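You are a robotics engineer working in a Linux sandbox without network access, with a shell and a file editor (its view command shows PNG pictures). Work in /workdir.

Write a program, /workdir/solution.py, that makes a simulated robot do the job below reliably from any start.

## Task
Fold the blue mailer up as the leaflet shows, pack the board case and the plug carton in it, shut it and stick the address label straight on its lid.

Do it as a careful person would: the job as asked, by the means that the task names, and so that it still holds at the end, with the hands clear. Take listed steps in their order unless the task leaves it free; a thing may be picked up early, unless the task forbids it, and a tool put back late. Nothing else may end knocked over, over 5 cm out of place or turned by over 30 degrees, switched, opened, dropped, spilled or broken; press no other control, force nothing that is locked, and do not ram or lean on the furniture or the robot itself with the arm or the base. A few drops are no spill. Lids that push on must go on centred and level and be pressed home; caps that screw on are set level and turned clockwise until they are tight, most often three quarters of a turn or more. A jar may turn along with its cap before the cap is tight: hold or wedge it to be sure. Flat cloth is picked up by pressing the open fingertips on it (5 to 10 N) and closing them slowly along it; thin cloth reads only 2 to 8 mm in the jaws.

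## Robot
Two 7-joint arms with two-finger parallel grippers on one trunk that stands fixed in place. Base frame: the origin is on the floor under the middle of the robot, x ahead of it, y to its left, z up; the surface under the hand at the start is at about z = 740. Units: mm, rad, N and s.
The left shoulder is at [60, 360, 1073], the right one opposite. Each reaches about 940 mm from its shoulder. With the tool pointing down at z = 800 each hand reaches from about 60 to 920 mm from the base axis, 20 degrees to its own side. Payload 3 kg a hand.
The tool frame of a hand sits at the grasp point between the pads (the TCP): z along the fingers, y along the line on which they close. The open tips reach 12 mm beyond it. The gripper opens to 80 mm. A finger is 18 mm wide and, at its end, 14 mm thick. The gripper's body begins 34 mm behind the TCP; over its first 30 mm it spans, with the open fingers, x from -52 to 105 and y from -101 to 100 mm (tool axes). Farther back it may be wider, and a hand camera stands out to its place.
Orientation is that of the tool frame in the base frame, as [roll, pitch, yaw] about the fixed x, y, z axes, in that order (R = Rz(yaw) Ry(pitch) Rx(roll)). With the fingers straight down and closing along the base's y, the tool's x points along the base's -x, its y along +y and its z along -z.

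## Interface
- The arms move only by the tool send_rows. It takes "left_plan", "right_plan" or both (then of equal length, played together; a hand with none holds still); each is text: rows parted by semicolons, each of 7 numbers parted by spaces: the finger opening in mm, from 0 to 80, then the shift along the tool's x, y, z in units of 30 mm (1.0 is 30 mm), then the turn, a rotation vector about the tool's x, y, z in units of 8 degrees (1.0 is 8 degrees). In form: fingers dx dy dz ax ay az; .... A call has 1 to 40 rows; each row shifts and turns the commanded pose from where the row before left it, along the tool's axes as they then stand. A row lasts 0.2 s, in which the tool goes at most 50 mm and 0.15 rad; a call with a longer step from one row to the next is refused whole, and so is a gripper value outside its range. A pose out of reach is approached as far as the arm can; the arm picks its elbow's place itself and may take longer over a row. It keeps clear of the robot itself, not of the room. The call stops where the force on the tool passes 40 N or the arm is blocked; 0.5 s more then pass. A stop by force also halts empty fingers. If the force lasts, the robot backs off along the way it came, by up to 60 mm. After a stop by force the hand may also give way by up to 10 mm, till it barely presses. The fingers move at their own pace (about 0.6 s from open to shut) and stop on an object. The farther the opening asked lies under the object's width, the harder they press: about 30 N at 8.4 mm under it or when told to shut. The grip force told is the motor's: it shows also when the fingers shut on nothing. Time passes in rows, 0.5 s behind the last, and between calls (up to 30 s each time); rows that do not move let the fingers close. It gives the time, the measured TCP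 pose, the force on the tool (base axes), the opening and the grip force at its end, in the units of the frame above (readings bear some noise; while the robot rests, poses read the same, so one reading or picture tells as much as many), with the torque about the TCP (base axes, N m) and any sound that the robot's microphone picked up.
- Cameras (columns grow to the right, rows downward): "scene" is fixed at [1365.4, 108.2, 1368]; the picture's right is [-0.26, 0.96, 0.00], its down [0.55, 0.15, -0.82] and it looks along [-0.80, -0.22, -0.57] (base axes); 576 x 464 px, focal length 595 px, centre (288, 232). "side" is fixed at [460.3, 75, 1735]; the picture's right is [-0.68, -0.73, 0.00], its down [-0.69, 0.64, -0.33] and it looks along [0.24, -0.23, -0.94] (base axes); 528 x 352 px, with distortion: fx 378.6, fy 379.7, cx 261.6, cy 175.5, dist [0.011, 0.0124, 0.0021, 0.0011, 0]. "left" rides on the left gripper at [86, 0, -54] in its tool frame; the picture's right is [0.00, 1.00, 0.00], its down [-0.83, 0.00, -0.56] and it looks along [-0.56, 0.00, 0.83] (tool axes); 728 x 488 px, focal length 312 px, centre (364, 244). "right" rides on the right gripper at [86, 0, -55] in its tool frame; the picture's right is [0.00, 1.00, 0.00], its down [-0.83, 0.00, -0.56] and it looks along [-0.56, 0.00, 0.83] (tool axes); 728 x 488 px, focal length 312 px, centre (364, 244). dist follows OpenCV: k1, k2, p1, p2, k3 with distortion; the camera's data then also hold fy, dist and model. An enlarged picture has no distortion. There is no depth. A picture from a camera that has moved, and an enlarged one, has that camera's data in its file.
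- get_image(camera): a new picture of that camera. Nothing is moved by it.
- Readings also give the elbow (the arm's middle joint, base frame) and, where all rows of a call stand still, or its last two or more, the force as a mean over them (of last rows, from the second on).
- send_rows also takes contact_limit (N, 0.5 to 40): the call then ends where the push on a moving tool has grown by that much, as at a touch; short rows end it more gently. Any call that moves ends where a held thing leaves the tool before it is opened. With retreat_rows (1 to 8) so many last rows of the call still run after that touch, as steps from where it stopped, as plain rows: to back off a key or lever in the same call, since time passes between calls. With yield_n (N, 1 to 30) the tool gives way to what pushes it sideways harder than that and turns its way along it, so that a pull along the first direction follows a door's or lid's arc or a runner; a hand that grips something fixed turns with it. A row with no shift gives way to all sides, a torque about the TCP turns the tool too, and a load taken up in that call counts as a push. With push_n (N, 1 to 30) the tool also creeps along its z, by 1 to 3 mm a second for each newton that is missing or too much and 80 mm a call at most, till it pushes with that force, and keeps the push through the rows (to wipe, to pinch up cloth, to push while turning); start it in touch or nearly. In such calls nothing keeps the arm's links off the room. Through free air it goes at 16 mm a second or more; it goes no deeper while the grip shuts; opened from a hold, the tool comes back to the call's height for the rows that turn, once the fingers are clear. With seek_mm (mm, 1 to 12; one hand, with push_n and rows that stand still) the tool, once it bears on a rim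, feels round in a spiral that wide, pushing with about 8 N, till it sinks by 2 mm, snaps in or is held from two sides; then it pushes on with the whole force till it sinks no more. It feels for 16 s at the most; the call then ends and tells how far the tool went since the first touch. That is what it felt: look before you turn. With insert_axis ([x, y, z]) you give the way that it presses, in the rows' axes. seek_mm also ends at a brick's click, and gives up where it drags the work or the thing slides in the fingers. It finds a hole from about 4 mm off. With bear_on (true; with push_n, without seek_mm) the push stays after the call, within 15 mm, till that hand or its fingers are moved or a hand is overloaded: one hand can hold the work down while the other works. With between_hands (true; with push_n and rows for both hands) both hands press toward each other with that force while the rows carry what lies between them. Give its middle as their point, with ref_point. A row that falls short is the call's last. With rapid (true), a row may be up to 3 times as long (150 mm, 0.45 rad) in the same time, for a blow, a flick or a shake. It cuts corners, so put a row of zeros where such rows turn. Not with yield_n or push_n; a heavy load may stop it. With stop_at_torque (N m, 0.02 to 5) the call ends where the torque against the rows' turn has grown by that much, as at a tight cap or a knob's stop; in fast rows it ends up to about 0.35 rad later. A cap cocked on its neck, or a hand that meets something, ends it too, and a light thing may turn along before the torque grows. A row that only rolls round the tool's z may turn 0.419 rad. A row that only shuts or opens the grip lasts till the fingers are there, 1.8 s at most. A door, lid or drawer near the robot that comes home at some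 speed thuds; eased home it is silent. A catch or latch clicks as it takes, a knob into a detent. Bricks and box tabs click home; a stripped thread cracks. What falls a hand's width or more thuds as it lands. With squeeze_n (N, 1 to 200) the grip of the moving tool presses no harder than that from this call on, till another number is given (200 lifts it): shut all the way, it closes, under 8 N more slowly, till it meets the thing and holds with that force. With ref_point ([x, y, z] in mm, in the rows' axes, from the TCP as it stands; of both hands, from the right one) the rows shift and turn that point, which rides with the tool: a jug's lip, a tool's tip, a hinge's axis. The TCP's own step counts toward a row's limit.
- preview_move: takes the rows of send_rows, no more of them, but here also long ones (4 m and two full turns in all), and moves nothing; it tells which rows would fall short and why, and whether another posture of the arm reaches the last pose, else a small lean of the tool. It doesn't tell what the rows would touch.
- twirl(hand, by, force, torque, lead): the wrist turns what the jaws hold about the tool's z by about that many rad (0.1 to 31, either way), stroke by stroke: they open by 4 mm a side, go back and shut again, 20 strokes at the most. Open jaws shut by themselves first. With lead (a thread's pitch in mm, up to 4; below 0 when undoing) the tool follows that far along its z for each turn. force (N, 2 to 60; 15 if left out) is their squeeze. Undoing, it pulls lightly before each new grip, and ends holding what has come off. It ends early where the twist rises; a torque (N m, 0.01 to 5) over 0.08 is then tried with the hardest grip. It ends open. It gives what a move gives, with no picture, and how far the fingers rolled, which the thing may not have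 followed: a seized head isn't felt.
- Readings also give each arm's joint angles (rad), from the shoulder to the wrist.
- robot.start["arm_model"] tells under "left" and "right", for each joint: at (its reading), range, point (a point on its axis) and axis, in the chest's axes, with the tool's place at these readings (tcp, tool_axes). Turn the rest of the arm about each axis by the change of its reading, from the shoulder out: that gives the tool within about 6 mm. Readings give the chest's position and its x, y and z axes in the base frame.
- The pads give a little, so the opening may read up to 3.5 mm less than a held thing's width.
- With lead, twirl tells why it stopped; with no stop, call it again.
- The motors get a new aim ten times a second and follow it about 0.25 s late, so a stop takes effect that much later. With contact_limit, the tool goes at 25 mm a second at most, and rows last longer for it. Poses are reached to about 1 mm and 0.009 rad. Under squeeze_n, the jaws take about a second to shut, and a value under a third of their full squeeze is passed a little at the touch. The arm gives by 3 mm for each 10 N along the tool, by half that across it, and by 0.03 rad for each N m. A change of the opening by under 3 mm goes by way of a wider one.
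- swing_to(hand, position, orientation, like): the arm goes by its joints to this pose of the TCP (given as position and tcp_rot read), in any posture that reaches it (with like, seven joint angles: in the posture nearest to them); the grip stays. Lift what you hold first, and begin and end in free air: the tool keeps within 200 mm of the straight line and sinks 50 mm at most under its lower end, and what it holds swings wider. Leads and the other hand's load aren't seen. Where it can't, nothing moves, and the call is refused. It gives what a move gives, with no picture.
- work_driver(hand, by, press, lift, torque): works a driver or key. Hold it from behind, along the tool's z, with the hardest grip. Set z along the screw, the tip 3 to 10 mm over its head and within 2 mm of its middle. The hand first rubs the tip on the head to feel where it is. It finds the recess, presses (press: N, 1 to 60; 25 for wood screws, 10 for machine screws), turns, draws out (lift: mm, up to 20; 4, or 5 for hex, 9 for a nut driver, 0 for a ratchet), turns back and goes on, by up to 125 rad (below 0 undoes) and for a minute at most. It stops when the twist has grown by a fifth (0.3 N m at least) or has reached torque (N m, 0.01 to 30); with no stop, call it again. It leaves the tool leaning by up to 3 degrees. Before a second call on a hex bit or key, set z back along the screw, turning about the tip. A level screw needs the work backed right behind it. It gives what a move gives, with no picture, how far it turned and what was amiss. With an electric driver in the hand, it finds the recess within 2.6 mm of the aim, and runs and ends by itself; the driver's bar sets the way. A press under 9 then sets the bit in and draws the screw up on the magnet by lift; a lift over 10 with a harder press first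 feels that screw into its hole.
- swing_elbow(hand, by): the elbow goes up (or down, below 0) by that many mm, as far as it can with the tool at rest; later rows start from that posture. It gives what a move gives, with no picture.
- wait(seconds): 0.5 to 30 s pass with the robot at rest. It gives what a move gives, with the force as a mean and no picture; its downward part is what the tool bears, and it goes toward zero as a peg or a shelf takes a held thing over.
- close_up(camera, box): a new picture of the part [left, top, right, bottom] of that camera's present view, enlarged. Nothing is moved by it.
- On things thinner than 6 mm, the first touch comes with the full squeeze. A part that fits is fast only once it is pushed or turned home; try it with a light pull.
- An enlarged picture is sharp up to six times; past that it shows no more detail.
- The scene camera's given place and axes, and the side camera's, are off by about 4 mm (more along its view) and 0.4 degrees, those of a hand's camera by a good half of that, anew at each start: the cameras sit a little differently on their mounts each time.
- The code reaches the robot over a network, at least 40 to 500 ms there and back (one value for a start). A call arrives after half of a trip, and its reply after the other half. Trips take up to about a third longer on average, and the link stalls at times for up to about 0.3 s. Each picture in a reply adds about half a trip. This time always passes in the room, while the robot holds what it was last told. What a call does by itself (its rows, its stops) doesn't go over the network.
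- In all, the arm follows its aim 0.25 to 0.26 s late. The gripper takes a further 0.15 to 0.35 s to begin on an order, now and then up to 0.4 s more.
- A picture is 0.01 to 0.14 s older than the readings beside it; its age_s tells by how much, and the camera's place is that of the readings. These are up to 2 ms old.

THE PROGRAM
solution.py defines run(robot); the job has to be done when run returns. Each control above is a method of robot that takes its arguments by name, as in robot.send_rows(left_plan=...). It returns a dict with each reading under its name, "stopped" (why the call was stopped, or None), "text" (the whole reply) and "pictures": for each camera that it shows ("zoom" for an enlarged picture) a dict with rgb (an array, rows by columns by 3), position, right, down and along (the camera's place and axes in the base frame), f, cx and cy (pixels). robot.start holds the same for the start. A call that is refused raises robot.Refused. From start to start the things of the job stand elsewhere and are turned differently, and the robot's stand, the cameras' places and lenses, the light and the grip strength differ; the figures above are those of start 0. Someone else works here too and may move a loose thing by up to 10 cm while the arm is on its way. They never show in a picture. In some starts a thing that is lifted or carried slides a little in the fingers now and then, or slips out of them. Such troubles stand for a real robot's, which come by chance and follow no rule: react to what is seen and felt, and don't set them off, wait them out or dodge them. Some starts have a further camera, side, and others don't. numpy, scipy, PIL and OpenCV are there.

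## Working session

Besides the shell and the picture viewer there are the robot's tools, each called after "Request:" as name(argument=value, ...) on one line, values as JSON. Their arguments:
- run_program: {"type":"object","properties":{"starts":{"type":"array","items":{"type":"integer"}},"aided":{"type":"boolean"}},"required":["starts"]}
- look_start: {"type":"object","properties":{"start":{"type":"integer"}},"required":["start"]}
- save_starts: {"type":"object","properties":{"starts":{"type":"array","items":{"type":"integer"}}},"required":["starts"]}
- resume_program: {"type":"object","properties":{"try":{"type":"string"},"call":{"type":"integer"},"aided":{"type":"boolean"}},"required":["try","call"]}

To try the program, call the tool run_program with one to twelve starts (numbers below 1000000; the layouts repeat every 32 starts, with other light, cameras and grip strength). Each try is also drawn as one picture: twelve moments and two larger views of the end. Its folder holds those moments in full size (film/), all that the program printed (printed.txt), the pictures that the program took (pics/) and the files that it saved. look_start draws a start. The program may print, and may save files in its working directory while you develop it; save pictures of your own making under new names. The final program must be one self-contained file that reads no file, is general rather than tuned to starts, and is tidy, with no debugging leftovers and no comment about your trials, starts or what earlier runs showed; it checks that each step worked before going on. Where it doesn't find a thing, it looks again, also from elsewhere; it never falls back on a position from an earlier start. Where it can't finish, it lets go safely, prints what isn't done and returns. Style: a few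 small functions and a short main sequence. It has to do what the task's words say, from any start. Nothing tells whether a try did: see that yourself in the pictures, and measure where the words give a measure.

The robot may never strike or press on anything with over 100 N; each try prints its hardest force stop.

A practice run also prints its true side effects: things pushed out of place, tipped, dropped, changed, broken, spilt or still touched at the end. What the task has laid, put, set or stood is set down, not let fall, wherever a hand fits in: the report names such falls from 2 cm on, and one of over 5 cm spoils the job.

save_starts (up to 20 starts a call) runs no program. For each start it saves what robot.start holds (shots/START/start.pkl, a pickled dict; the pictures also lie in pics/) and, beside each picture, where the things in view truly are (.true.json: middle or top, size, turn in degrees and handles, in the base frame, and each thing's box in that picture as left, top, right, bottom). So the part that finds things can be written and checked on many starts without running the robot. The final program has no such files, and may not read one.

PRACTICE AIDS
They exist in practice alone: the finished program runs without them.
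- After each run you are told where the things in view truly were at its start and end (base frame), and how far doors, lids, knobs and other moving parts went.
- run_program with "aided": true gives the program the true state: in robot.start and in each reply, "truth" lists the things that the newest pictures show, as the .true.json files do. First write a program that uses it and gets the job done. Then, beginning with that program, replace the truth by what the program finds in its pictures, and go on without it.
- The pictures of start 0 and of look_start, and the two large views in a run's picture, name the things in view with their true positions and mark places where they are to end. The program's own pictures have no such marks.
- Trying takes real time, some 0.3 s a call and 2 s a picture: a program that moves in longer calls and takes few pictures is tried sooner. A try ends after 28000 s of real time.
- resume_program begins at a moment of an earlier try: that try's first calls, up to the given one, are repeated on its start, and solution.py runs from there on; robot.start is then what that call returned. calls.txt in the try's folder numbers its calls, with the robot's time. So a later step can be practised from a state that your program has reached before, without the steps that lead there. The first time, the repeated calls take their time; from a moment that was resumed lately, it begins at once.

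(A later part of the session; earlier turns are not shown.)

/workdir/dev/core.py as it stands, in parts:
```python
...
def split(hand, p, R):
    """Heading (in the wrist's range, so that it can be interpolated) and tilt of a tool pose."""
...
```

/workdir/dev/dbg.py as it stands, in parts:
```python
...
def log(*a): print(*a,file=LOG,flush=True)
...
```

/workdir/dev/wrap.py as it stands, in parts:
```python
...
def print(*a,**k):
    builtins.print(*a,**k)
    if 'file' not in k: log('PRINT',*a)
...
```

Request:
run_program(starts=[0,7,9,12], aided=true)

```text
start 0: the program ran to its end; ended at 1011 s after 464 calls; force stops 0; side effects: none; picture: runs/060_start0/film.png
truly, at the start (base frame, mm): blue mailer middle [619.0, -42.0, 741.0], turned -171.0 degrees; board case middle [910.0, -261.0, 748.0], turned 99.0 degrees; blue mailer inside top [619.0, -46.0, 743.0], turned -171.0 degrees; plug carton middle [837.0, -142.0, 748.0], turned -177.0 degrees; address label middle [420.0, -212.0, 815.0], turned -172.0 degrees; label feeder middle [425.0, -253.0, 777.0], turned -172.0 degrees; blue mailer right lid wing middle [542.0, -227.0, 741.0], turned to 0.0 degrees (shut 90.0, open 0.0); blue mailer right back ear middle [518.0, -143.0, 741.0], turned to 0.0 degrees (shut 90.0, open 0.0); blue mailer lid middle [644.0, -211.0, 741.0], turned to -0.0 degrees (shut 90.0, open 0.0); blue mailer tuck flap middle [656.0, -291.0, 741.0], turned to -0.0 degrees (shut 90.0, open 0.0); leaflet middle [695.0, -433.0, 873.0], turned 180.0 degrees; blue mailer right wall top middle [465.0, -66.0, 741.0], turned to 0.0 degrees (shut 90.0, open 0.0); blue mailer right inner wall middle [433.0, -71.0, 741.0], turned to 0.0 degrees (shut 90.0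, open 0.0); blue mailer back wall middle [632.0, -128.0, 741.0], turned to -0.0 degrees (shut 90.0, open 0.0); blue mailer right outer wall middle [497.0, -61.0, 741.0], turned to -0.0 degrees (shut 90.0, open 0.0); blue mailer front wall middle [606.0, 42.0, 741.0], turned to 0.0 degrees (shut 90.0, open 0.0)
truly, at the end (base frame, mm): blue mailer middle [558.0, 13.0, 741.0], turned -91.0 degrees; board case middle [562.0, -23.0, 751.0], turned 180.0 degrees; blue mailer inside top [562.0, 13.0, 743.0], turned -91.0 degrees; plug carton middle [560.0, 49.0, 751.0], turned 180.0 degrees; address label middle [562.0, -8.0, 800.0], turned -91.0 degrees; blue mailer left wall top middle [560.0, 103.0, 801.0], turned to 89.2 degrees (shut 90.0, open 0.0); blue mailer left outer wall middle [560.0, 106.0, 771.0], turned to 89.5 degrees (shut 90.0, open 0.0); blue mailer left front ear middle [528.0, 104.0, 770.0], turned to 89.5 degrees (shut 90.0, open 0.0); blue mailer left inner wall middle [560.0, 99.0, 772.0], turned to 90.1 degrees (shut 90.0, open 0.0); blue mailer left lid wing middle [566.0, 92.0, 777.0], turned to 96.4 degrees (shut 90.0, open 0.0); blue mailer left back ear middle [594.0, 102.0, 772.0], turned to 89.5 degrees (shut 90.0, open 0.0); blue mailer right wall top middle [557.0, -77.0, 801.0], turned to 86.3 degrees (shut 90.0, open 0.0); label feeder middle [426.0, -253.0, 777.0], turned -172.0 degrees; blue mailer right outer wall middle [557.0, -81.0, 771.0], turned to 89.5 degrees (shut 90.0, open 0.0); blue mailer right back ear middle [591.0, -78.0, 772.0], turned to 89.5 degrees (shut 90.0, open 0.0); blue mailer right inner wall middle [557.0, -74.0, 772.0], turned to 93.0 degrees (shut 90.0, open 0.0)
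truly, parts that move: blue mailer right lid wing turns from 90 (shut) to 0 (open) degrees: 0 at the start, -2.4 to 172 on the way, 102.9 at the end; blue mailer right back ear turns from 90 (shut) to 0 (open) degrees: 0 at the start, -69.4 to 150.7 on the way, 89.5 at the end; blue mailer lid turns from 90 (shut) to 0 (open) degrees: -0 at the start, -3.7 to 96.9 on the way, 96.9 at the end; blue mailer tuck flap turns from 90 (shut) to 0 (open) degrees: -0 at the start, -0 to 115.7 on the way, 82 at the end; blue mailer right wall top turns from 90 (shut) to 0 (open) degrees: 0 at the start, -0.4 to 98.4 on the way, 86.3 at the end; blue mailer right inner wall turns from 90 (shut) to 0 (open) degrees: 0 at the start, 0 to 116.2 on the way, 93 at the end; blue mailer back wall turns from 90 (shut) to 0 (open) degrees: -0 at the start, -0 to 159.9 on the way, 85.4 at the end; blue mailer right outer wall turns from 90 (shut) to 0 (open) degrees: -0 at the start, -0.2 to 90.4 on the way, 89.5 at the end
The mailer is packed, shut and labelled.

start 7: the program ran to its end; ended at 995 s after 507 calls; force stops 0; side effects: none; picture: runs/060_start7/film.png
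truly, at the start (base frame, mm): blue mailer middle [585.0, -74.0, 741.0], turned 176.0 degrees; board case middle [813.0, -234.0, 748.0], turned -127.0 degrees; blue mailer inside top [584.0, -78.0, 743.0], turned 176.0 degrees; plug carton middle [843.0, 14.0, 748.0], turned -157.0 degrees; address label middle [365.0, -246.0, 815.0], turned -176.0 degrees; label feeder middle [369.0, -287.0, 777.0], turned -176.0 degrees; blue mailer right lid wing middle [468.0, -236.0, 741.0], turned to 0.0 degrees (shut 90.0, open 0.0); blue mailer left front ear middle [706.0, 2.0, 741.0], turned to -0.0 degrees (shut 90.0, open 0.0); blue mailer tuck flap middle [566.0, -324.0, 741.0], turned to -0.0 degrees (shut 90.0, open 0.0); blue mailer front wall middle [591.0, 12.0, 741.0], turned to 0.0 degrees (shut 90.0, open 0.0); leaflet middle [657.0, -485.0, 873.0], turned 180.0 degrees; blue mailer lid middle [572.0, -243.0, 741.0], turned to -0.0 degrees (shut 90.0, open 0.0); blue mailer right back ear middle [464.0, -149.0, 741.0], turned to 0.0 degrees (shut 90.0, open 0.0); blue mailer right front ear middle [477.0, 20.0, 741.0], turned to -0.0 degrees (shut 90.0, open 0.0); blue mailer left outer wall middle [707.0, -83.0, 741.0], turned to -0.0 degrees (shut 90.0, open 0.0); blue mailer back wall middle [578.0, -159.0, 741.0], turned to -0.0 degrees (shut 90.0, open 0.0)
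truly, at the end (base frame, mm): blue mailer middle [600.0, -54.0, 741.0], turned -72.0 degrees; board case middle [613.0, -90.0, 751.0], turned -162.0 degrees; blue mailer inside top [604.0, -53.0, 743.0], turned -72.0 degrees; plug carton middle [588.0, -20.0, 751.0], turned -162.0 degrees; address label middle [610.0, -73.0, 800.0], turned -73.0 degrees; blue mailer left wall top middle [573.0, 32.0, 800.0], turned to 90.9 degrees (shut 90.0, open 0.0); blue mailer left outer wall middle [572.0, 35.0, 771.0], turned to 89.5 degrees (shut 90.0, open 0.0); blue mailer left front ear middle [543.0, 22.0, 769.0], turned to 89.5 degrees (shut 90.0, open 0.0); blue mailer left inner wall middle [574.0, 28.0, 771.0], turned to 88.4 degrees (shut 90.0, open 0.0); blue mailer left lid wing middle [583.0, 24.0, 776.0], turned to 95.5 degrees (shut 90.0, open 0.0); blue mailer left back ear middle [606.0, 42.0, 772.0], turned to 89.4 degrees (shut 90.0, open 0.0); blue mailer right wall top middle [628.0, -140.0, 801.0], turned to 87.4 degrees (shut 90.0, open 0.0); blue mailer right outer wall middle [629.0, -143.0, 771.0], turned to 89.5 degrees (shut 90.0, open 0.0); blue mailer right back ear middle [661.0, -129.0, 772.0], turned to 89.4 degrees (shut 90.0, open 0.0); blue mailer right inner wall middle [627.0, -136.0, 772.0], turned to 91.9 degrees (shut 90.0, open 0.0); blue mailer right lid wing middle [631.0, -125.0, 777.0], turned to 102.7 degrees (shut 90.0, open 0.0)
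truly, parts that move: blue mailer right lid wing turns from 90 (shut) to 0 (open) degrees: 0 at the start, -2 to 172 on the way, 102.7 at the end; blue mailer left front ear turns from 90 (shut) to 0 (open) degrees: -0 at the start, -23.3 to 160 on the way, 89.5 at the end; blue mailer tuck flap turns from 90 (shut) to 0 (open) degrees: -0 at the start, -0 to 113.8 on the way, 80.8 at the end; blue mailer front wall turns from 90 (shut) to 0 (open) degrees: 0 at the start, 0 to 144.7 on the way, 91.1 at the end; blue mailer lid turns from 90 (shut) to 0 (open) degrees: -0 at the start, -3.5 to 98 on the way, 98 at the end; blue mailer right back ear turns from 90 (shut) to 0 (open) degrees: 0 at the start, -70.7 to 149.2 on the way, 89.4 at the end; blue mailer right front ear turns from 90 (shut) to 0 (open) degrees: -0 at the start, -23.3 to 159.7 on the way, 89.5 at the end; blue mailer left outer wall turns from 90 (shut) to 0 (open) degrees: -0 at the start, -0 to 90.4 on the way, 89.5 at the end
Trouble in shutting the lid: the lid has not stayed shut
The mailer is packed, shut and labelled.

start 9: the program ran to its end; ended at 934 s after 443 calls; force stops 0; side effects: none; picture: runs/060_start9/film.png
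truly, at the start (base frame, mm): blue mailer middle [618.0, -139.0, 741.0], turned 173.0 degrees; board case middle [827.0, -258.0, 748.0], turned 47.0 degrees; blue mailer inside top [617.0, -143.0, 743.0], turned 173.0 degrees; plug carton middle [856.0, -47.0, 748.0], turned -70.0 degrees; address label middle [351.0, -299.0, 815.0], turned 178.0 degrees; leaflet middle [645.0, -533.0, 873.0], turned 180.0 degrees; blue mailer tuck flap middle [588.0, -388.0, 741.0], turned to -0.0 degrees (shut 90.0, open 0.0); label feeder middle [350.0, -340.0, 777.0], turned 178.0 degrees; blue mailer right lid wing middle [494.0, -296.0, 741.0], turned to 0.0 degrees (shut 90.0, open 0.0); blue mailer lid middle [597.0, -308.0, 741.0], turned to -0.0 degrees (shut 90.0, open 0.0); blue mailer right back ear middle [493.0, -209.0, 741.0], turned to 0.0 degrees (shut 90.0, open 0.0); blue mailer right front ear middle [514.0, -41.0, 741.0], turned to -0.0 degrees (shut 90.0, open 0.0); blue mailer back wall middle [607.0, -224.0, 741.0], turned to -0.0 degrees (shut 90.0, open 0.0); blue mailer left lid wing middle [700.0, -321.0, 741.0], turned to 0.0 degrees (shut 90.0, open 0.0); blue mailer right inner wall middle [431.0, -116.0, 741.0], turned to 0.0 degrees (shut 90.0, open 0.0); blue mailer right wall top middle [463.0, -120.0, 741.0], turned to 0.0 degrees (shut 90.0, open 0.0)
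truly, at the end (base frame, mm): blue mailer middle [558.0, -95.0, 741.0], turned -90.0 degrees; board case middle [559.0, -125.0, 751.0], turned 0.0 degrees; blue mailer inside top [562.0, -95.0, 743.0], turned -90.0 degrees; plug carton middle [560.0, -58.0, 751.0], turned 0.0 degrees; address label middle [563.0, -117.0, 800.0], turned -90.0 degrees; blue mailer left wall top middle [558.0, -5.0, 801.0], turned to 90.1 degrees (shut 90.0, open 0.0); blue mailer left outer wall middle [558.0, -2.0, 771.0], turned to 89.5 degrees (shut 90.0, open 0.0); blue mailer left front ear middle [527.0, -5.0, 769.0], turned to 89.5 degrees (shut 90.0, open 0.0); blue mailer left lid wing middle [564.0, -15.0, 776.0], turned to 93.6 degrees (shut 90.0, open 0.0); blue mailer left inner wall middle [558.0, -9.0, 771.0], turned to 89.2 degrees (shut 90.0, open 0.0); blue mailer left back ear middle [592.0, -5.0, 771.0], turned to 89.5 degrees (shut 90.0, open 0.0); blue mailer right wall top middle [558.0, -185.0, 801.0], turned to 88.3 degrees (shut 90.0, open 0.0); blue mailer right outer wall middle [558.0, -189.0, 771.0], turned to 89.5 degrees (shut 90.0, open 0.0); blue mailer right back ear middle [592.0, -185.0, 771.0], turned to 89.5 degrees (shut 90.0, open 0.0); blue mailer right inner wall middle [558.0, -182.0, 772.0], turned to 91.0 degrees (shut 90.0, open 0.0); blue mailer right lid wing middle [564.0, -172.0, 777.0], turned to 102.9 degrees (shut 90.0, open 0.0)
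truly, parts that move: blue mailer tuck flap turns from 90 (shut) to 0 (open) degrees: -0 at the start, -0 to 113 on the way, 82.5 at the end; blue mailer right lid wing turns from 90 (shut) to 0 (open) degrees: 0 at the start, -1.8 to 172 on the way, 102.9 at the end; blue mailer lid turns from 90 (shut) to 0 (open) degrees: -0 at the start, -3.9 to 96.5 on the way, 96.5 at the end; blue mailer right back ear turns from 90 (shut) to 0 (open) degrees: 0 at the start, -68.9 to 151 on the way, 89.5 at the end; blue mailer right front ear turns from 90 (shut) to 0 (open) degrees: -0 at the start, -20.2 to 159.7 on the way, 89.5 at the end; blue mailer back wall turns from 90 (shut) to 0 (open) degrees: -0 at the start, -0 to 159.4 on the way, 85.9 at the end; blue mailer left lid wing turns from 90 (shut) to 0 (open) degrees: 0 at the start, 0 to 172 on the way, 93.6 at the end; blue mailer right inner wall turns from 90 (shut) to 0 (open) degrees: 0 at the start, 0 to 111.4 on the way, 91 at the end
The mailer is packed, shut and labelled.

start 12: the program ran to its end; ended at 957 s after 424 calls; force stops 0; side effects: none; picture: runs/060_start12/film.png
truly, at the start (base frame, mm): blue mailer middle [587.0, 36.0, 741.0], turned 177.0 degrees; board case middle [830.0, -250.0, 748.0], turned 115.0 degrees; blue mailer inside top [587.0, 32.0, 743.0], turned 177.0 degrees; plug carton middle [799.0, -114.0, 748.0], turned 27.0 degrees; address label middle [360.0, -204.0, 815.0], turned -179.0 degrees; leaflet middle [645.0, -433.0, 873.0], turned 180.0 degrees; blue mailer front wall middle [591.0, 122.0, 741.0], turned to -0.0 degrees (shut 90.0, open 0.0); label feeder middle [360.0, -245.0, 777.0], turned -179.0 degrees; blue mailer right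 front ear middle [477.0, 127.0, 741.0], turned to -0.0 degrees (shut 90.0, open 0.0); blue mailer tuck flap middle [573.0, -215.0, 741.0], turned to -0.0 degrees (shut 90.0, open 0.0); blue mailer left front ear middle [706.0, 115.0, 741.0], turned to -0.0 degrees (shut 90.0, open 0.0); blue mailer right outer wall middle [464.0, 43.0, 741.0], turned to -0.0 degrees (shut 90.0, open 0.0); blue mailer left outer wall middle [710.0, 30.0, 741.0], turned to -0.0 degrees (shut 90.0, open 0.0); blue mailer right wall top middle [431.0, 45.0, 741.0], turned to 0.0 degrees (shut 90.0, open 0.0); blue mailer back wall middle [582.0, -50.0, 741.0], turned to -0.0 degrees (shut 90.0, open 0.0); blue mailer left wall top middle [743.0, 28.0, 741.0], turned to 0.0 degrees (shut 90.0, open 0.0)
truly, at the end (base frame, mm): blue mailer middle [565.0, -1.0, 741.0], turned -88.0 degrees; board case middle [569.0, -31.0, 751.0], turned -177.0 degrees; blue mailer inside top [569.0, -1.0, 743.0], turned -88.0 degrees; plug carton middle [564.0, 37.0, 751.0], turned 2.0 degrees; address label middle [569.0, -20.0, 799.0], turned -89.0 degrees; blue mailer left wall top middle [562.0, 90.0, 801.0], turned to 85.7 degrees (shut 90.0, open 0.0); blue mailer left outer wall middle [562.0, 93.0, 771.0], turned to 89.5 degrees (shut 90.0, open 0.0); blue mailer left front ear middle [531.0, 89.0, 769.0], turned to 89.5 degrees (shut 90.0, open 0.0); blue mailer left inner wall middle [562.0, 86.0, 772.0], turned to 93.6 degrees (shut 90.0, open 0.0); blue mailer left lid wing middle [571.0, 80.0, 776.0], turned to 93.5 degrees (shut 90.0, open 0.0); blue mailer left back ear middle [597.0, 90.0, 772.0], turned to 89.5 degrees (shut 90.0, open 0.0); blue mailer right wall top middle [567.0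, -91.0, 801.0], turned to 85.7 degrees (shut 90.0, open 0.0); blue mailer right outer wall middle [567.0, -94.0, 771.0], turned to 89.5 degrees (shut 90.0, open 0.0); blue mailer right back ear middle [602.0, -90.0, 772.0], turned to 89.5 degrees (shut 90.0, open 0.0); blue mailer right inner wall middle [567.0, -87.0, 772.0], turned to 93.6 degrees (shut 90.0, open 0.0); blue mailer right lid wing middle [575.0, -78.0, 777.0], turned to 102.9 degrees (shut 90.0, open 0.0)
truly, parts that move: blue mailer front wall turns from 90 (shut) to 0 (open) degrees: -0 at the start, -0.2 to 145.2 on the way, 91.1 at the end; blue mailer right front ear turns from 90 (shut) to 0 (open) degrees: -0 at the start, -24.8 to 159.8 on the way, 89.5 at the end; blue mailer tuck flap turns from 90 (shut) to 0 (open) degrees: -0 at the start, -0 to 106.7 on the way, 80 at the end; blue mailer left front ear turns from 90 (shut) to 0 (open) degrees: -0 at the start, -24.8 to 163.7 on the way, 89.5 at the end; blue mailer right outer wall turns from 90 (shut) to 0 (open) degrees: -0 at the start, -0.1 to 90.3 on the way, 89.5 at the end; blue mailer left outer wall turns from 90 (shut) to 0 (open) degrees: -0 at the start, -0 to 90.5 on the way, 89.5 at the end; blue mailer right wall top turns from 90 (shut) to 0 (open) degrees: 0 at the start, -0.4 to 98.3 on the way, 85.7 at the end; blue mailer back wall turns from 90 (shut) to 0 (open) degrees: -0 at the start, -0 to 160.4 on the way, 83.7 at the end
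The mailer is packed, shut and labelled.
```

```bash
cd /workdir; cp -r dev dev_060; for s in 0 7; do ./lg $s 'SEE|STEP|PRINT|END' 250 | sed 's/||.*//; s/SEE //; s/ True//; s/frontE.*//' | tail -n +9; done; for s in 0 7 9 12; do ./lg $s END 400; done
```

```text
mailer cpu1 (621,-44,7) err(-1,-1,0.2) q[0.75] front=70 back=96 lid=3 flap=0 backE+=-39 backE-=-38 
STEP 3 turn_sideways() call 71 t181 
mailer cpu0 (658,13,-91) err(0,-1,-0.3) q[0.65] front=87 back=85 lid=2 flap=1 backE+=-39 backE-=-38 
STEP 4 turn_ears_in(1,) call 82 t208 
mailer cpu1 (657,15,-92) err(-1,0,0.5) q[0.65] front=89 back=84 lid=1 flap=1 
STEP 5 roll_side(1,) call 107 t272 
mailer cpu2 (657,16,-91) err(-1,1,-0.4) q[0.6, 0.6] front=84 back=86 lid=0 flap=1 
mailer cpu1 (657,16,-92) err(-1,1,-0.5) q[0.83] front=88 back=86 lid=-1 flap=4 
STEP 6 turn_ears_in(-1,) call 141 t342 
mailer cpu1 (655,15,-92) err(-2,1,0.0) q[0.64] front=84 back=90 lid=3 flap=1 
STEP 7 roll_side(-1,) call 168 t412 
mailer cpu3 (654,14,-92) err(-2,-1,-0.6) q[0.53, 0.53] front=85 back=89 lid=4 flap=2 
mailer cpu1 (655,15,-91) err(-1,0,-0.5) q[0.78] front=89 back=92 lid=-0 flap=2 
STEP 8 turn_round() call 206 t492 
mailer cpu1 (538,9,-271) err(0,-1,0.5) q[0.71] front=89 back=91 lid=1 flap=-1 
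STEP 9 pack('board case', -29, 54) call 220 t530 
board case cpu1 (908,-260,98) err(-2,1,-0.5) [0.79, 0.34, 0.82]
board case cpu1 (910,-260,99) err(-0,1,0.2) [0.8, 0.26, 0.93]
board case cpu1 (821,-236,105) err(0,1,-0.2) [0.76, 0.35, 0.88]
board case cpu1 (820,-235,104) err(-1,2,-0.5) [0.79, 0.35, 0.92]
board case cpu1 (540,-21,179) err(-1,0,0.0) [0.5, 0.0, 0.84]
mailer cpu1 (537,7,-271) err(-1,-1,-0.2) q[0.84] front=89 back=91 lid=1 flap=-1 
STEP 10 pack('plug carton', 37, 40) call 269 t617 
plug carton cpu2 (835,-143,-178) err(-2,-1,-0.5) [0.94, 0.38, 0.53]
plug carton cpu1 (837,-142,-178) err(0,0,-0.5) [0.93, 0.5, 0.94]
plug carton cpu1 (803,-160,-178) err(1,1,0.0) [0.9, 0.5, 0.92]
plug carton cpu1 (801,-160,-178) err(-1,1,0.2) [0.9, 0.5, 0.93]
plug carton cpu1 (540,46,-181) err(0,0,0.0) [0.59, 0.49, 0.88]
mailer cpu1 (538,9,-271) err(-0,-1,-0.1) q[0.92] front=89 back=91 lid=1 flap=-1 
STEP 11 turn_wing_in(1,) call 316 t694 
mailer cpu1 (559,13,-272) err(-0,-0,-0.8) q[0.73] front=90 back=90 lid=2 flap=-1 
mailer cpu1 (558,11,-271) err(-1,-1,-0.0) q[0.87] front=91 back=91 lid=0 flap=0 
STEP 12 turn_wing_in(-1,) call 343 t758 
mailer cpu1 (557,11,-271) err(-1,-1,-0.2) q[0.71] front=92 back=91 lid=1 flap=1 
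mailer cpu1 (557,12,-272) err(-1,-2,0.5) q[0.89] front=91 back=91 lid=-0 flap=-0 
STEP 13 shut_lid() call 369 t814 
mailer cpu1 (559,12,-271) err(-0,-1,-0.4) q[0.8] front=95 back=88 lid=95 flap=91 
STEP 14 stick_label() call 410 t910 
address label cpu1 (421,-212,8) err(1,-0,0.0) [0.82, 0.69, 0.81]
address label cpu2 (435,-159,-2) err(15,61,-9.2) [0.5, 0.3, 0.08]
mailer cpu1 (558,12,-271) err(-1,-1,-0.4) q[0.87] front=96 back=87 lid=95 flap=91 
mailer cpu1 (558,12,-271) err(-0,-1,0.3) q[0.77] front=94 back=87 lid=94 flap=91 
address label cpu1 (561,-4,86) err(-1,4,-3.0) [0.88, 0.9, 0.69]
PRINT The mailer is packed, shut and labelled.
END B=85 F=90 Il=90 Ir=93 L=97 Ol=90 Or=90 T=82 Tl=89 Tr=86 ebl=90 ebr=90 efl=90 efr=90 wl=96 wr=103
mailer cpu1 (585,-74,-5) err(-1,0,0.1) q[0.73] front=70 back=98 lid=0 flap=2 backE+=-41 backE-=-39 
STEP 3 turn_sideways() call 64 t159 
mailer cpu1 (597,-40,-89) err(-2,-1,-0.2) q[0.6] front=87 back=88 lid=1 flap=2 backE+=-41 backE-=-39 
STEP 4 turn_ears_in(1,) call 74 t181 
mailer cpu2 (595,-39,-89) err(-2,-0,0.9) q[0.57, 0.57] front=89 back=85 lid=-0 flap=6 
STEP 5 roll_side(1,) call 101 t244 
mailer cpu2 (595,-39,-89) err(-3,0,0.2) q[0.58, 0.58] front=81 back=87 lid=-1 flap=6 
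mailer cpu1 (597,-39,-89) err(-1,0,0.2) q[0.75] front=87 back=85 lid=1 flap=5 
STEP 6 turn_ears_in(-1,) call 135 t308 
mailer cpu1 (596,-39,-88) err(-1,2,0.0) q[0.62] front=90 back=90 lid=2 flap=2 
STEP 7 roll_side(-1,) call 159 t370 
mailer cpu2 (596,-39,-88) err(-1,-0,0.8) q[0.57, 0.57] front=89 back=90 lid=2 flap=5 
mailer cpu1 (595,-39,-88) err(-2,0,0.7) q[0.77] front=89 back=91 lid=1 flap=5 
STEP 8 turn_round() call 192 t432 
mailer cpu0 (477,-47,-269) err(-1,-1,0.5) q[0.68] front=89 back=92 lid=-1 flap=0 
STEP 9 pack('board case', -29, 54) call 206 t466 
board case cpu2 (812,-233,-127) err(-1,1,0.2) [0.77, 0.36, 0.79]
board case cpu1 (813,-233,-126) err(0,1,1.0) [0.77, 0.36, 0.88]
board case cpu2 (478,-79,-180) err(1,1,0.0) [0.57, 0.0, 0.87]
mailer cpu1 (476,-53,-269) err(-1,-2,0.4) q[0.77] front=89 back=92 lid=-1 flap=0 
STEP 10 pack('plug carton', 37, 40) call 235 t509 
plug carton cpu2 (841,13,-156) err(-2,-1,0.5) [0.92, 0.5, 0.93]
plug carton cpu1 (841,14,-157) err(-2,0,-0.2) [0.91, 0.89, 0.86]
plug carton cpu1 (810,11,-156) err(-1,1,0.2) [0.88, 0.84, 0.63]
plug carton cpu1 (809,11,-156) err(-2,1,0.2) [0.9, 0.83, 0.62]
plug carton cpu1 (752,13,-155) err(-2,-1,0.8) [0.89, 0.88, 0.53]
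plug carton cpu1 (753,14,-156) err(-1,-0,-0.5) [0.88, 0.87, 0.55]
plug carton cpu1 (477,-15,-178) err(1,-1,-0.2) [0.61, 0.77, 0.0]
mailer cpu1 (477,-50,-269) err(0,-1,-0.2) q[0.8] front=90 back=91 lid=1 flap=-0 
STEP 11 turn_wing_in(1,) call 311 t612 
mailer cpu1 (561,-45,-270) err(0,0,-0.7) q[0.64] front=94 back=91 lid=1 flap=0 
mailer cpu1 (560,-45,-269) err(-1,-1,-0.3) q[0.86] front=91 back=91 lid=0 flap=-1 
STEP 12 turn_wing_in(-1,) call 338 t671 
mailer cpu1 (559,-46,-269) err(-1,-1,0.3) q[0.7] front=92 back=91 lid=1 flap=-1 
mailer cpu1 (559,-46,-269) err(-1,-1,-0.1) q[0.85] front=91 back=91 lid=0 flap=0 
STEP 13 shut_lid() call 364 t723 
mailer cpu1 (599,-54,-253) err(-1,-1,0.4) q[0.87] front=92 back=91 lid=54 flap=32 
PRINT Trouble in shutting the lid: the lid has not stayed shut
mailer cpu1 (600,-54,-253) err(-0,-1,0.3) q[0.87] front=92 back=91 lid=54 flap=32 
STEP 13 shut_lid() call 412 t819 
mailer cpu1 (601,-54,-252) err(-0,-1,-0.2) q[0.77] front=94 back=86 lid=96 flap=157 
STEP 14 stick_label() call 452 t904 
address label cpu1 (367,-247,4) err(2,-1,0.2) [0.79, 0.69, 0.81]
address label cpu1 (371,-240,-99) err(6,14,77.0) [0.18, 0.3, 0.09]
mailer cpu1 (601,-54,-252) err(-0,-1,-0.2) q[0.87] front=94 back=85 lid=96 flap=158 
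mailer cpu1 (600,-54,-252) err(0,-0,0.0) q[0.77] front=93 back=85 lid=96 flap=158 
address label cpu1 (612,-72,107) err(2,1,0.2) [0.88, 0.81, 0.79]
PRINT The mailer is packed, shut and labelled.
END B=84 F=91 Il=88 Ir=92 L=98 Ol=90 Or=90 T=81 Tl=91 Tr=87 ebl=89 ebr=89 efl=90 efr=90 wl=96 wr=103
END B=85 F=90 Il=90 Ir=93 L=97 Ol=90 Or=90 T=82 Tl=89 Tr=86 ebl=90 ebr=90 efl=90 efr=90 wl=96 wr=103
END B=84 F=91 Il=88 Ir=92 L=98 Ol=90 Or=90 T=81 Tl=91 Tr=87 ebl=89 ebr=89 efl=90 efr=90 wl=96 wr=103
END B=86 F=91 Il=89 Ir=91 L=96 Ol=90 Or=90 T=82 Tl=90 Tr=88 ebl=90 ebr=90 efl=90 efr=90 wl=94 wr=103
END B=84 F=91 Il=94 Ir=94 L=99 Ol=90 Or=90 T=80 Tl=86 Tr=86 ebl=90 ebr=90 efl=90 efr=90 wl=94 wr=103
```

View /workdir/runs/060_start0/film.png

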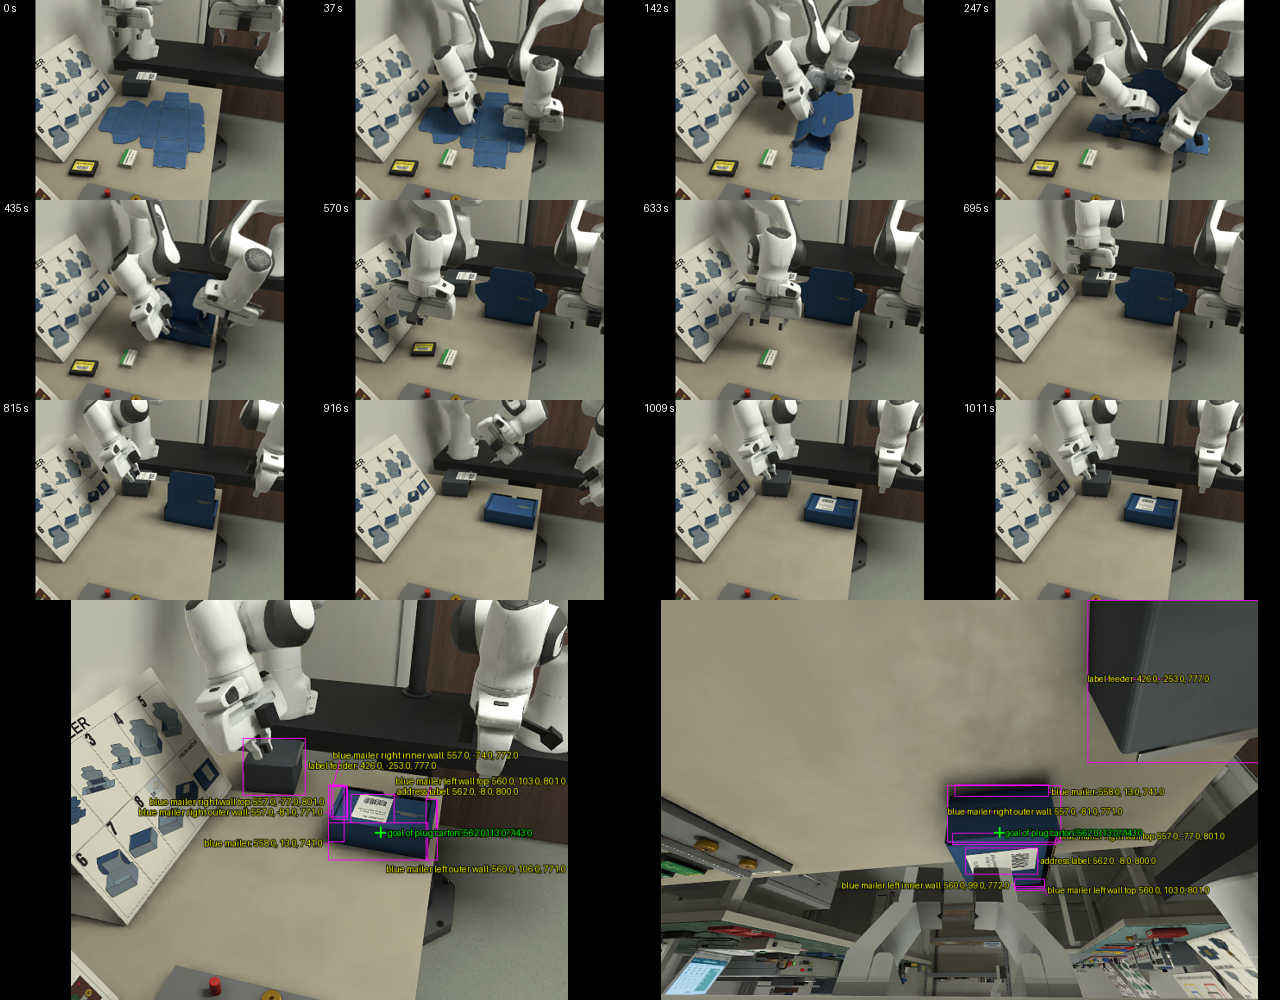

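```bash
cd /workdir; ./lg 7 '^#(36[5-9]|3[7-9][0-9]|40[0-6]) ' 190 | sed 's/<shut_lid//; s/q\[[^]]*\]//' | grep -v get_image; echo; ./lg 12 'crease_flap|tuck_flap|press_lid' 150 | sed 's/<shut_lid//; s/q\[[^]]*\]//'
```

```text
#365 shut_lid t727 R[-199.7 29.4 260.5] g40 f[-1.1 0.5 -0.8]    
#366 hold_wall_down t730 L[93.5 0.9 71.3] g70 f[-0.3 0.1 -0.2]   
#367 press<hold_wall_down t732 L[95.3 -1.6 60.8] g70 f[0.6 3.3 14.9]   
#368 bear<press t733 L[95. -1.7 60.7] g70 f[1. 2.9 18.4]   
#369 bear<press t734 L[95.3 -1.7 60.6] g70 f[0.5 3.4 19.6]   
#370 bear<press t735 L[95.4 -1.7 60.6] g70 f[1. 0.9 22.3] C[562,-83,751]/1/0  
#371 swing_lid t739 fl[1 1 21] R[-26.9 -85. 202.2] g0 f[-0.2 0.2 -0.9]   
#372 swing_lid t744 fl[0 -1 19] R[-25.1 71.8 121.6] g0 f[0.7 -0.7 1.3] L=66 M[559,-46,741]/90/0 C[560,-84,752]/0/0 C[558,-10,751]/0/0  
#373 swing_lid t747 fl[0 -1 17] R[-26.1 87.6 84.5] g0 f[0.5 -1.1 -0.1] L=81 M[558,-46,741]/90/0 C[559,-84,752]/0/0  
#374 crease_flap t751 fl[1 0 17] R[-26.3 89.1 41.2] g0 f[-1.5 0.8 16.2] L=86 T=47 M[558,-46,742]/90/0 C[558,-11,751]/0/0  
#375 crease_flap t754 fl[2 0 18] R[-24.1 93. 28.1] g0 f[-1.5 3.9 21.2] T=57 C[558,-10,751]/0/0  
#376 crease_flap t755 fl[3 0 16] R[-24.7 87.8 27.1] g0 f[-2.9 9. 6.4] T=61 M[561,-45,741]/91/0 C[562,-83,751]/1/0 C[560,-10,751]/1/0  
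#377 crease_flap t757 fl[1 0 12] R[-25.9 75.5 40.3] g0 f[-2.2 3.5 -0.4] L=82 T=64 M[569,-48,742]/95/0 C[573,-86,752]/5/0 C[565,-13,751]/6/0  
#378 crease_flap t759 fl[2 0 11] R[-25.7 71.1 53.7] g0 f[-2.9 2.6 0.2] L=78 T=60 M[573,-49,742]/97/0 C[578,-87,752]/8/0 C[567,-14,751]/8/0  
#379 crease_flap t761 fl[1 0 12] R[-25.7 64.3 64.1] g0 f[-2.5 2.3 1. ] L=76 T=53 M[578,-51,742]/101/0 C[586,-89,752]/11/0 C[571,-17,751]/11/0  
#380 crease_flap t763 fl[2 0 10] R[-25.3 50.4 70.7] g0 f[-1. 1.4 1.3] T=47 M[587,-54,742]/105/0 C[598,-91,752]/16/0 C[577,-20,751]/16/0  
#381 crease_flap t764 fl[1 0 10] R[-24.9 38.1 74.7] g0 f[-2.4 2.6 1.5] T=43 M[594,-56,741]/109/0 C[608,-92,751]/20/0 C[581,-23,751]/20/0  
#382 crease_flap wait  
#383 crease_flap t776 fl[1 0 10] R[-39.9 79.3 138.6] g0 f[-0.2 -0.8 0.5] L=52 T=33  
#384 tuck_flap t778 fl[2 -1 11] R[-26. 64.9 117.7] g0 f[-0.2 0.4 0. ]   
#385 tuck_flap t780 fl[0 0 10] R[-26.4 62.7 105.8] g0 f[0.7 -0.3 -0.2]   
#386 tuck_flap t782 fl[1 0 11] R[-26.8 57.8 100.5] g0 f[-0.2 -0.1 0.4]   
#387 tuck_flap t783 fl[1 -1 10] R[-27.1 51.8 95.7] g0 f[0.1 1.6 0.5] L=49 T=39 C[582,-23,751]/20/0  
#388 tuck_flap t785 fl[1 0 10] R[-26.9 44.8 94.8] g0 f[0.1 3.9 1.7] L=47 T=46 M[594,-56,742]/109/0 C[608,-92,752]/20/0  
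#389 tuck_flap t786 fl[1 -1 10] R[-27.1 49.1 83.2] g0 f[-0.5 1.4 1. ] L=49 T=40 M[594,-56,741]/109/0 C[608,-92,751]/20/0  
#390 tuck_flap t788 fl[1 1 10] R[-27. 51.6 72.1] g0 f[-2. 2.4 1.1] T=47 M[594,-56,742]/109/0 C[608,-92,752]/20/0  
#391 tuck_flap t790 fl[2 0 9] R[-27.1 52.9 66.8] g0 f[-0.9 2. 1.5] L=52 T=49  
#392 tuck_flap t791 fl[2 0 10] R[-26.5 55. 63.1] g0 f[-2. 1.9 0.5] L=54 M[594,-56,741]/109/0 C[608,-92,751]/20/0  
#393 tuck_flap t794 fl[1 -1 10] R[-26.9 83.9 70.5] g0 f[0.8 -0.8 0.3] L=52 T=33  
#394 press_lid t796 L[230.2 -19.7 150.5] g70 f[-0.5 -0.2 -0.1] R[-39.8 84.5 138.3] g0 f[0.4 -0.6 1.3]   
#395 press_lid t798 R[-1.8 26.6 100. ] g0 f[-0.5 1.3 0.8] L=70 M[598,-55,741]/108/0 C[611,-91,751]/19/0 C[586,-21,751]/19/0  
#396 press_lid t800 R[-1.7 34.2 81.6] g0 f[0.2 1. 0.3] L=79 M[598,-54,741]/108/0  
#397 press_lid t802 R[0.4 34.5 68.6] g0 f[0. 0.5 -0.2] L=85 M[600,-53,741]/107/0 C[612,-90,751]/18/0 C[587,-19,751]/18/0  
#398 press_lid t804 R[0.1 34.6 62.5] g0 f[0.5 0.8 1.7] L=88 C[588,-19,751]/18/0  
#399 press_lid t805 R[0.4 34.2 61.8] g0 f[-1.2 0.7 7.2]   
#400 press_lid t806 R[0.5 34.1 61.5] g0 f[-2.9 2.7 11.1]   
#401 press_lid t808 R[0.7 33.8 61.1] g0 f[-3.9 5.2 17.2]   
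#402 press_lid t811 R[-201.3 39.3 149.2] g80 f[0. 0.4 1. ]    
#406 back_off t814 L[575.5 184.6 150.5] g80 f[0.6 -0.1 -1.3]   

#338 crease_flap t787 fl[1 0 19] R[-25.1 90. 39.5] g0 f[-0.1 -0.7 13.2] L=87 T=46  
#339 crease_flap t789 fl[1 -1 18] R[-23.8 95.4 23. ] g0 f[1.9 3. 4.3] T=56  
#340 crease_flap t791 fl[1 1 18] R[-24.9 86.8 23.1] g0 f[-1. 4.7 -0.4] L=84 T=62 M[562,0,741]/91/0 C[562,37,751]/-179/0  
#341 crease_flap t793 fl[1 1 18] R[-23.8 75.5 39.5] g0 f[-0.6 2.8 0.7] L=73 T=80 C[566,-31,751]/2/0  
#342 crease_flap t796 fl[1 0 18] R[-24.4 70.7 54.2] g0 f[-1.2 2.8 1.5] L=65 T=85  
#343 crease_flap t797 fl[2 1 19] R[-24.9 63.8 64.7] g0 f[-0.3 3.1 0.5] L=59 T=91  
#344 crease_flap t799 fl[1 1 17] R[-24.9 50.9 70.8] g0 f[0. 3. 0.5] L=52 T=103  
#345 crease_flap t801 fl[2 1 18] R[-25.3 38.4 74.6] g0 f[-1.3 1.7 1.1] L=44 T=94 C[566,-31,751]/3/0  
#346 crease_flap wait  M[563,0,741]/91/0 C[567,-31,751]/3/0
#347 crease_flap t813 fl[0 1 16] R[-39. 78.6 139.1] g0 f[-0. -0.5 -0.6] B=84 L=52 T=57  
#348 tuck_flap t816 fl[2 1 17] R[-25.9 65.2 117.6] g0 f[-0.7 1.6 0.4] T=69  
#349 tuck_flap t818 fl[0 -1 16] R[-26.3 63.4 106.1] g0 f[0.5 1.7 0.6] L=56 T=78 C[563,37,751]/-179/0  
#350 tuck_flap t819 fl[1 0 16] R[-26.7 58.8 100.6] g0 f[1.2 2. 0.7] T=87  
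#351 tuck_flap t821 fl[1 0 16] R[-26.8 52. 95.6] g0 f[-0.8 2.3 1.1] T=98  
#352 tuck_flap t823 fl[2 0 18] R[-26.5 45.6 93.2] g0 f[-0.6 2.5 1. ] T=107  
#353 tuck_flap t825 fl[1 0 16] R[-26.7 49.4 80.7] g0 f[0.1 3.2 -0.4] L=62  
#354 tuck_flap t827 fl[1 0 17] R[-26.8 52.2 70.9] g0 f[1.3 1.3 1.3] L=68 T=104  
#355 tuck_flap t829 fl[2 1 16] R[-26.8 54.2 65.3] g0 f[-0.8 1.8 0.4] L=71 T=101  
#356 tuck_flap t830 fl[2 0 16] R[-26.9 56.2 62.6] g0 f[1. 0.8 1.8] T=99  
#357 tuck_flap t833 fl[2 0 17] R[-27.6 85. 69.3] g0 f[0.1 -0.7 -0.1] T=97 M[563,-1,741]/91/0  
#358 press_lid t835 L[231. -17.8 150.2] g70 f[-0.3 0.4 -0.4] R[-39.9 84.8 138.1] g0 f[0.4 0.9 -0.6]   
#359 press_lid t838 R[-0.7 26.3 100.9] g0 f[0.1 -0.3 1.6] L=76 M[565,-1,741]/92/0 C[569,-31,751]/3/0 C[564,37,751]/-178/0  
#360 raise_elbow<press_lid elbow right t839 [ 1.2  0.5 -0.6  2.1  0.4  0.6  0.4] -> [ 1.1  0.5 -0.4  2.1  0.3  0.6  0.5] 
#361 press_lid t842 R[0.8 34.3 81.1] g0 f[0.5 0.2 0.8] L=86 T=91 M[564,-1,741]/92/0  
#362 press_lid t844 R[0.2 34.2 67.8] g0 f[0. 0.2 0.3] L=93 T=86 M[565,-1,741]/92/0  
#363 press_lid t845 R[-0. 34.4 61.7] g0 f[-0.1 -0.2 -0.3] L=97 T=82  
#364 press_lid t847 R[-1.2 34.2 58.7] g0 f[0.7 0.4 0.6]   
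#365 press_lid t848 R[-0.1 34.1 57.9] g0 f[-1.8 -0.3 3.2] L=99 T=80  
#366 press_lid t850 R[0.1 33.9 57.7] g0 f[-4.2 3. 8.2] M[565,0,741]/92/0  
#367 press_lid t854 R[-199.4 41.3 146.7] g80 f[0.7 -0.7 -0.9]   
```

```bash
cd /workdir; cat > sm <<'E'
#!/usr/bin/env python3
# sm RUN : max force per routine and start, remarks
import sys,re,glob,collections,numpy as np
ds=sorted(glob.glob(f'/workdir/runs/{sys.argv[1]}_start*'),key=lambda d:int(d.split('start')[-1])); tab=collections.OrderedDict(); rem=[]
for d in ds:
    n=d.split('start')[-1]; step=''
    for l in open(d+'/log.txt'):
        if l.startswith('STEP'): step=l.split()[1]
        if l.startswith('PRINT Tr') or l.startswith('PRINT Not'): rem.append(f'{n}: {l[6:150].strip()}')
        if not l.startswith('#'): continue
        tag=l.split()[1].split('<'); w=tag[0] if tag[0] not in('bear','press','raise_elbow','nudge','stand') else tag[-1]
        fs=[np.linalg.norm([float(x) for x in m.split()]) for m in re.findall(r'f[lr]?\[([^\]]*)\]',l)]
        if fs: k=f'{step}.{w}'; tab.setdefault(k,{}); tab[k][n]=max(tab[k].get(n,0),max(fs))
        m=re.search(r'(out of reach|limit at|blocked|leans|lean|left the tool|thud|forearm|slid).{0,70}',l)
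        if m: rem.append(f'{n}: {l.split()[0]} {w} {m.group(0)}')
lim=float(sys.argv[2]) if len(sys.argv)>2 else 12
print('  '.join(f"{k} {'/'.join(f'{v.get(d.split('start')[-1],0):.0f}' for d in ds)}" for k,v in tab.items() if max(v.values())>lim))
print('\n'.join(rem[:40]))
E
chmod +x sm; ./sm 060 6; for s in 0 9; do ./lg $s 'crease_flap' 110 | sed 's/<shut_lid//; s/q\[[^]]*\]//; s/ [MC]\[.*//'; done
```

```text
1.crease_back 20/15/19/14  1.press 19/18/20/20  1.lift_edge 15/14/16/14  1.raise_front 20/19/20/22  2.raise_back 20/20/20/21  2.press 19/16/18/16  3.slide 12/5/13/5  4.hold_front 8/9/7/10  4.fold_ears 9/9/8/10  5.raise_side 9/11/8/7  5.straddle 7/7/6/5  5.lock_side 19/19/20/16  6.hold_front 8/7/8/9  6.fold_ears 9/7/8/10  7.raise_side 7/6/11/9  7.straddle 6/4/9/9  7.lock_side 17/18/18/16  9.draw_nearer 7/0/0/0  9.put_in 4/5/8/6  10.draw_nearer 6/7/7/0  10.put_in 6/8/3/4  11.turn_wing_in 6/9/10/8  11.fold_wing 8/8/9/9  12.turn_wing_in 9/10/10/8  12.fold_wing 10/8/9/8  13.hold_wall_down 20/17/16/23  13.press 21/22/22/0  13.swing_lid 20/21/22/20  13.crease_flap 20/22/20/19  13.tuck_flap 19/18/19/18  13.press_lid 8/18/6/10  14.peel_label 12/8/10/8  14.lay_label 12/11/15/14  14.press 7/8/9/9  14.rub_label 9/9/12/12
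0: #74 slide slide<place_mailer t190 L[-67. 55.5 34.6] g3 f[1.9 -0.6 3.3] M[580,10,742]
0: #75 slide slide<place_mailer t196 L[-77.3 40.2 33.9] g3 f[-4.2 -3.5 10.3] q[-0.3 0.8
0: #76 slide slide<place_mailer t198 L[-67. 57. 33.9] g3 f[-2. -3.8 10. ] q[-0.3 0.9 0.
0: #77 slide slide<place_mailer t201 L[-67.5 53.8 33.9] g3 f[1.2 -3.1 5.5] q[-0.3 1.1 0
0: #210 slide slide<place_mailer t508 R[-36.3 64.2 42.5] g9 f[-0.9 0.4 -1.2] M[646,11,74
0: #211 slide slide<place_mailer t514 R[74.9 48.9 43.5] g9 f[0.6 0. 0.8] M[629,9,742]/11
0: #212 slide slide<place_mailer t517 R[89.9 18.5 42.3] g9 f[0.3 0.3 -0.8] q[1.3 1. -0.7
0: #213 slide slide<place_mailer t520 R[87.4 20.1 42.6] g9 f[-0.2 0.1 -0.3] q[1.5 0.9 -0
0: #320 slide slide<place_mailer t708 R[-25.1 54.7 38.5] g3 f[-0.1 -0.4 -1.9] M[558,13,7
7: #67 slide slide<place_mailer t168 L[-68. 54.8 35.1] g3 f[0.4 -0.1 0.2] M[517,-46,742
7: #68 slide slide<place_mailer t173 L[-69.1 56.1 34.3] g3 f[-1.1 -2.4 4. ] q[-0.2 0.8 
7: #69 slide slide<place_mailer t176 L[-69.2 55.6 34.3] g3 f[-0.3 -0.2 0.3] q[-0.2 1. 0
7: #196 slide slide<place_mailer t446 R[-38.6 63.6 42.4] g9 f[-0.4 0.4 -0.9] M[583,-42,7
7: #197 slide slide<place_mailer t451 R[73.9 49.7 42. ] g9 f[0.2 0.5 -0.8] M[568,-45,742
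7: #198 slide slide<place_mailer t454 R[88.6 19.9 42.1] g9 f[-0.6 -0.8 -0.1] q[1.4 0.8 -
7: #199 slide slide<place_mailer t457 R[89.1 22.6 41.9] g9 f[0.8 -0.1 -0.2] q[1.6 0.7 -0
7: #315 slide slide<place_mailer t624 R[-26.1 57. 38.2] g3 f[0.2 0.6 0.8] M[560,-45,742]
7: Trouble in shutting the lid: the lid has not stayed shut
9: #72 slide slide<place_mailer t182 L[-66.1 55. 35.6] g3 f[4.1 -1.7 7.1] M[512,-95,742
9: #73 slide slide<place_mailer t187 L[-68.3 55.5 35.3] g3 f[-1.7 -1.9 9.2] q[-0.1 0.8 
9: #74 slide slide<place_mailer t191 L[-66.6 53.3 35.3] g3 f[-0.8 -6.5 11.4] q[-0. 1. 0
9: #202 slide slide<place_mailer t480 R[-38.8 65.6 42. ] g10 f[-0.8 -0.4 2.7] M[572,-92,
9: #203 slide slide<place_mailer t486 R[73.7 50.4 41.9] g10 f[-0.8 -0.2 2.9] M[558,-94,7
9: #204 slide slide<place_mailer t488 R[88.9 21.2 42.1] g10 f[0.9 0.3 0.6] q[1.4 0.7 -0.
9: #205 slide slide<place_mailer t492 R[88.7 20.6 42. ] g10 f[-0.5 -0.9 0.4] q[1.6 0.6 -
9: #299 slide slide<place_mailer t642 R[-25.7 57.2 39.2] g3 f[1. 0.3 -0.8] M[558,-94,743
12: #74 slide slide<place_mailer t193 L[-68.5 56.2 35.5] g3 f[0.8 0.6 -0.5] B=91 M[509,1
12: #75 slide slide<place_mailer t198 L[-70.3 55.6 34.8] g3 f[-0.2 0. 1.1] q[-0.5 0.9 0.
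12: #76 slide slide<place_mailer t202 L[-66. 54.2 33.8] g3 f[0.8 -2.1 4.8] q[-0.4 1. 0.9
12: #213 slide slide<place_mailer t523 R[-36. 64.1 42.5] g9 f[-1.6 0.9 1.8] M[576,4,742]/
12: #214 slide slide<place_mailer t529 R[75.2 48.5 42.6] g10 f[-0. -1.2 0.4] M[560,2,742]
12: #215 slide slide<place_mailer t531 R[90.1 20.3 42.6] g10 f[-0.8 0.3 0.1] q[1.5 0.8 -0
12: #216 slide slide<place_mailer t535 R[87.9 21.1 42.6] g9 f[0. 0.1 0.3] q[1.7 0.8 -0.7 
12: #283 slide slide<place_mailer t653 R[-27.4 55.1 38.3] g3 f[0.6 -0. 0.5] M[563,0,743]/
#379 crease_flap t845 fl[1 0 20] R[-26.3 90. 40.9] g0 f[0.7 0. 13.7] L=87 T=44  
#380 crease_flap t847 fl[1 -1 19] R[-24.7 94.2 26. ] g0 f[-0.1 2.6 16.5] T=55
#381 crease_flap t849 fl[2 -1 20] R[-25.9 87.3 24.1] g0 f[-1.8 4. 0.6] L=83 T=66
#382 crease_flap t851 fl[1 -1 18] R[-24.8 77.3 40.3] g0 f[-0.9 3. -0.6] L=72 T=83
#383 crease_flap t853 fl[0 0 18] R[-24.8 70.6 54.9] g0 f[-0.2 3.4 0.6] L=64 T=92
#384 crease_flap t855 fl[2 -1 18] R[-24.8 64.7 64.5] g0 f[-0.1 1.9 1.2] L=57 T=97  
#385 crease_flap t857 fl[1 0 18] R[-25.2 51. 71.2] g0 f[-1. 2.3 0.1] L=51 T=111  
#386 crease_flap t859 fl[2 1 18] R[-24.2 38.1 75.3] g0 f[-1.2 2.2 0.3] L=49 T=116
#387 crease_flap wait 
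#388 crease_flap t871 fl[1 0 18] R[-38.5 80.3 139.3] g0 f[0.3 -0.6 0. ] B=86 T=68  
#357 crease_flap t775 fl[2 1 19] R[-27.3 90.2 38.6] g0 f[-0.6 -0.1 15.7] L=86 T=47  
#358 crease_flap t777 fl[1 1 20] R[-25.6 94.9 16.7] g0 f[-0.8 4.7 1.1] T=55  
#359 crease_flap t779 fl[1 -1 19] R[-26. 87.4 22.9] g0 f[-0.6 3. 1.1] L=82 T=66
#360 crease_flap t781 fl[2 1 18] R[-25.9 75.8 39.3] g0 f[-0.4 3.1 0.3] L=72 T=84
#361 crease_flap t784 fl[2 0 18] R[-25.6 70.8 54.9] g0 f[-0. 2. -0.1] L=63 T=90
#362 crease_flap t785 fl[2 -1 19] R[-25.7 63.8 64.4] g0 f[0.6 2.6 1.2] L=57 T=97
#363 crease_flap t787 fl[1 0 19] R[-26. 50. 70.6] g0 f[0.9 1.8 1.1] L=50 T=109  
#364 crease_flap t789 fl[2 1 19] R[-25.4 38.1 74. ] g0 f[-1.1 2.3 0.4] L=47 T=113  
#365 crease_flap wait 
#366 crease_flap t801 fl[1 0 19] R[-40.7 79.2 137.8] g0 f[0.6 -0.1 0.3] q[0.8 0.1 -0.3 2.7 0.6 0.1 -0
```

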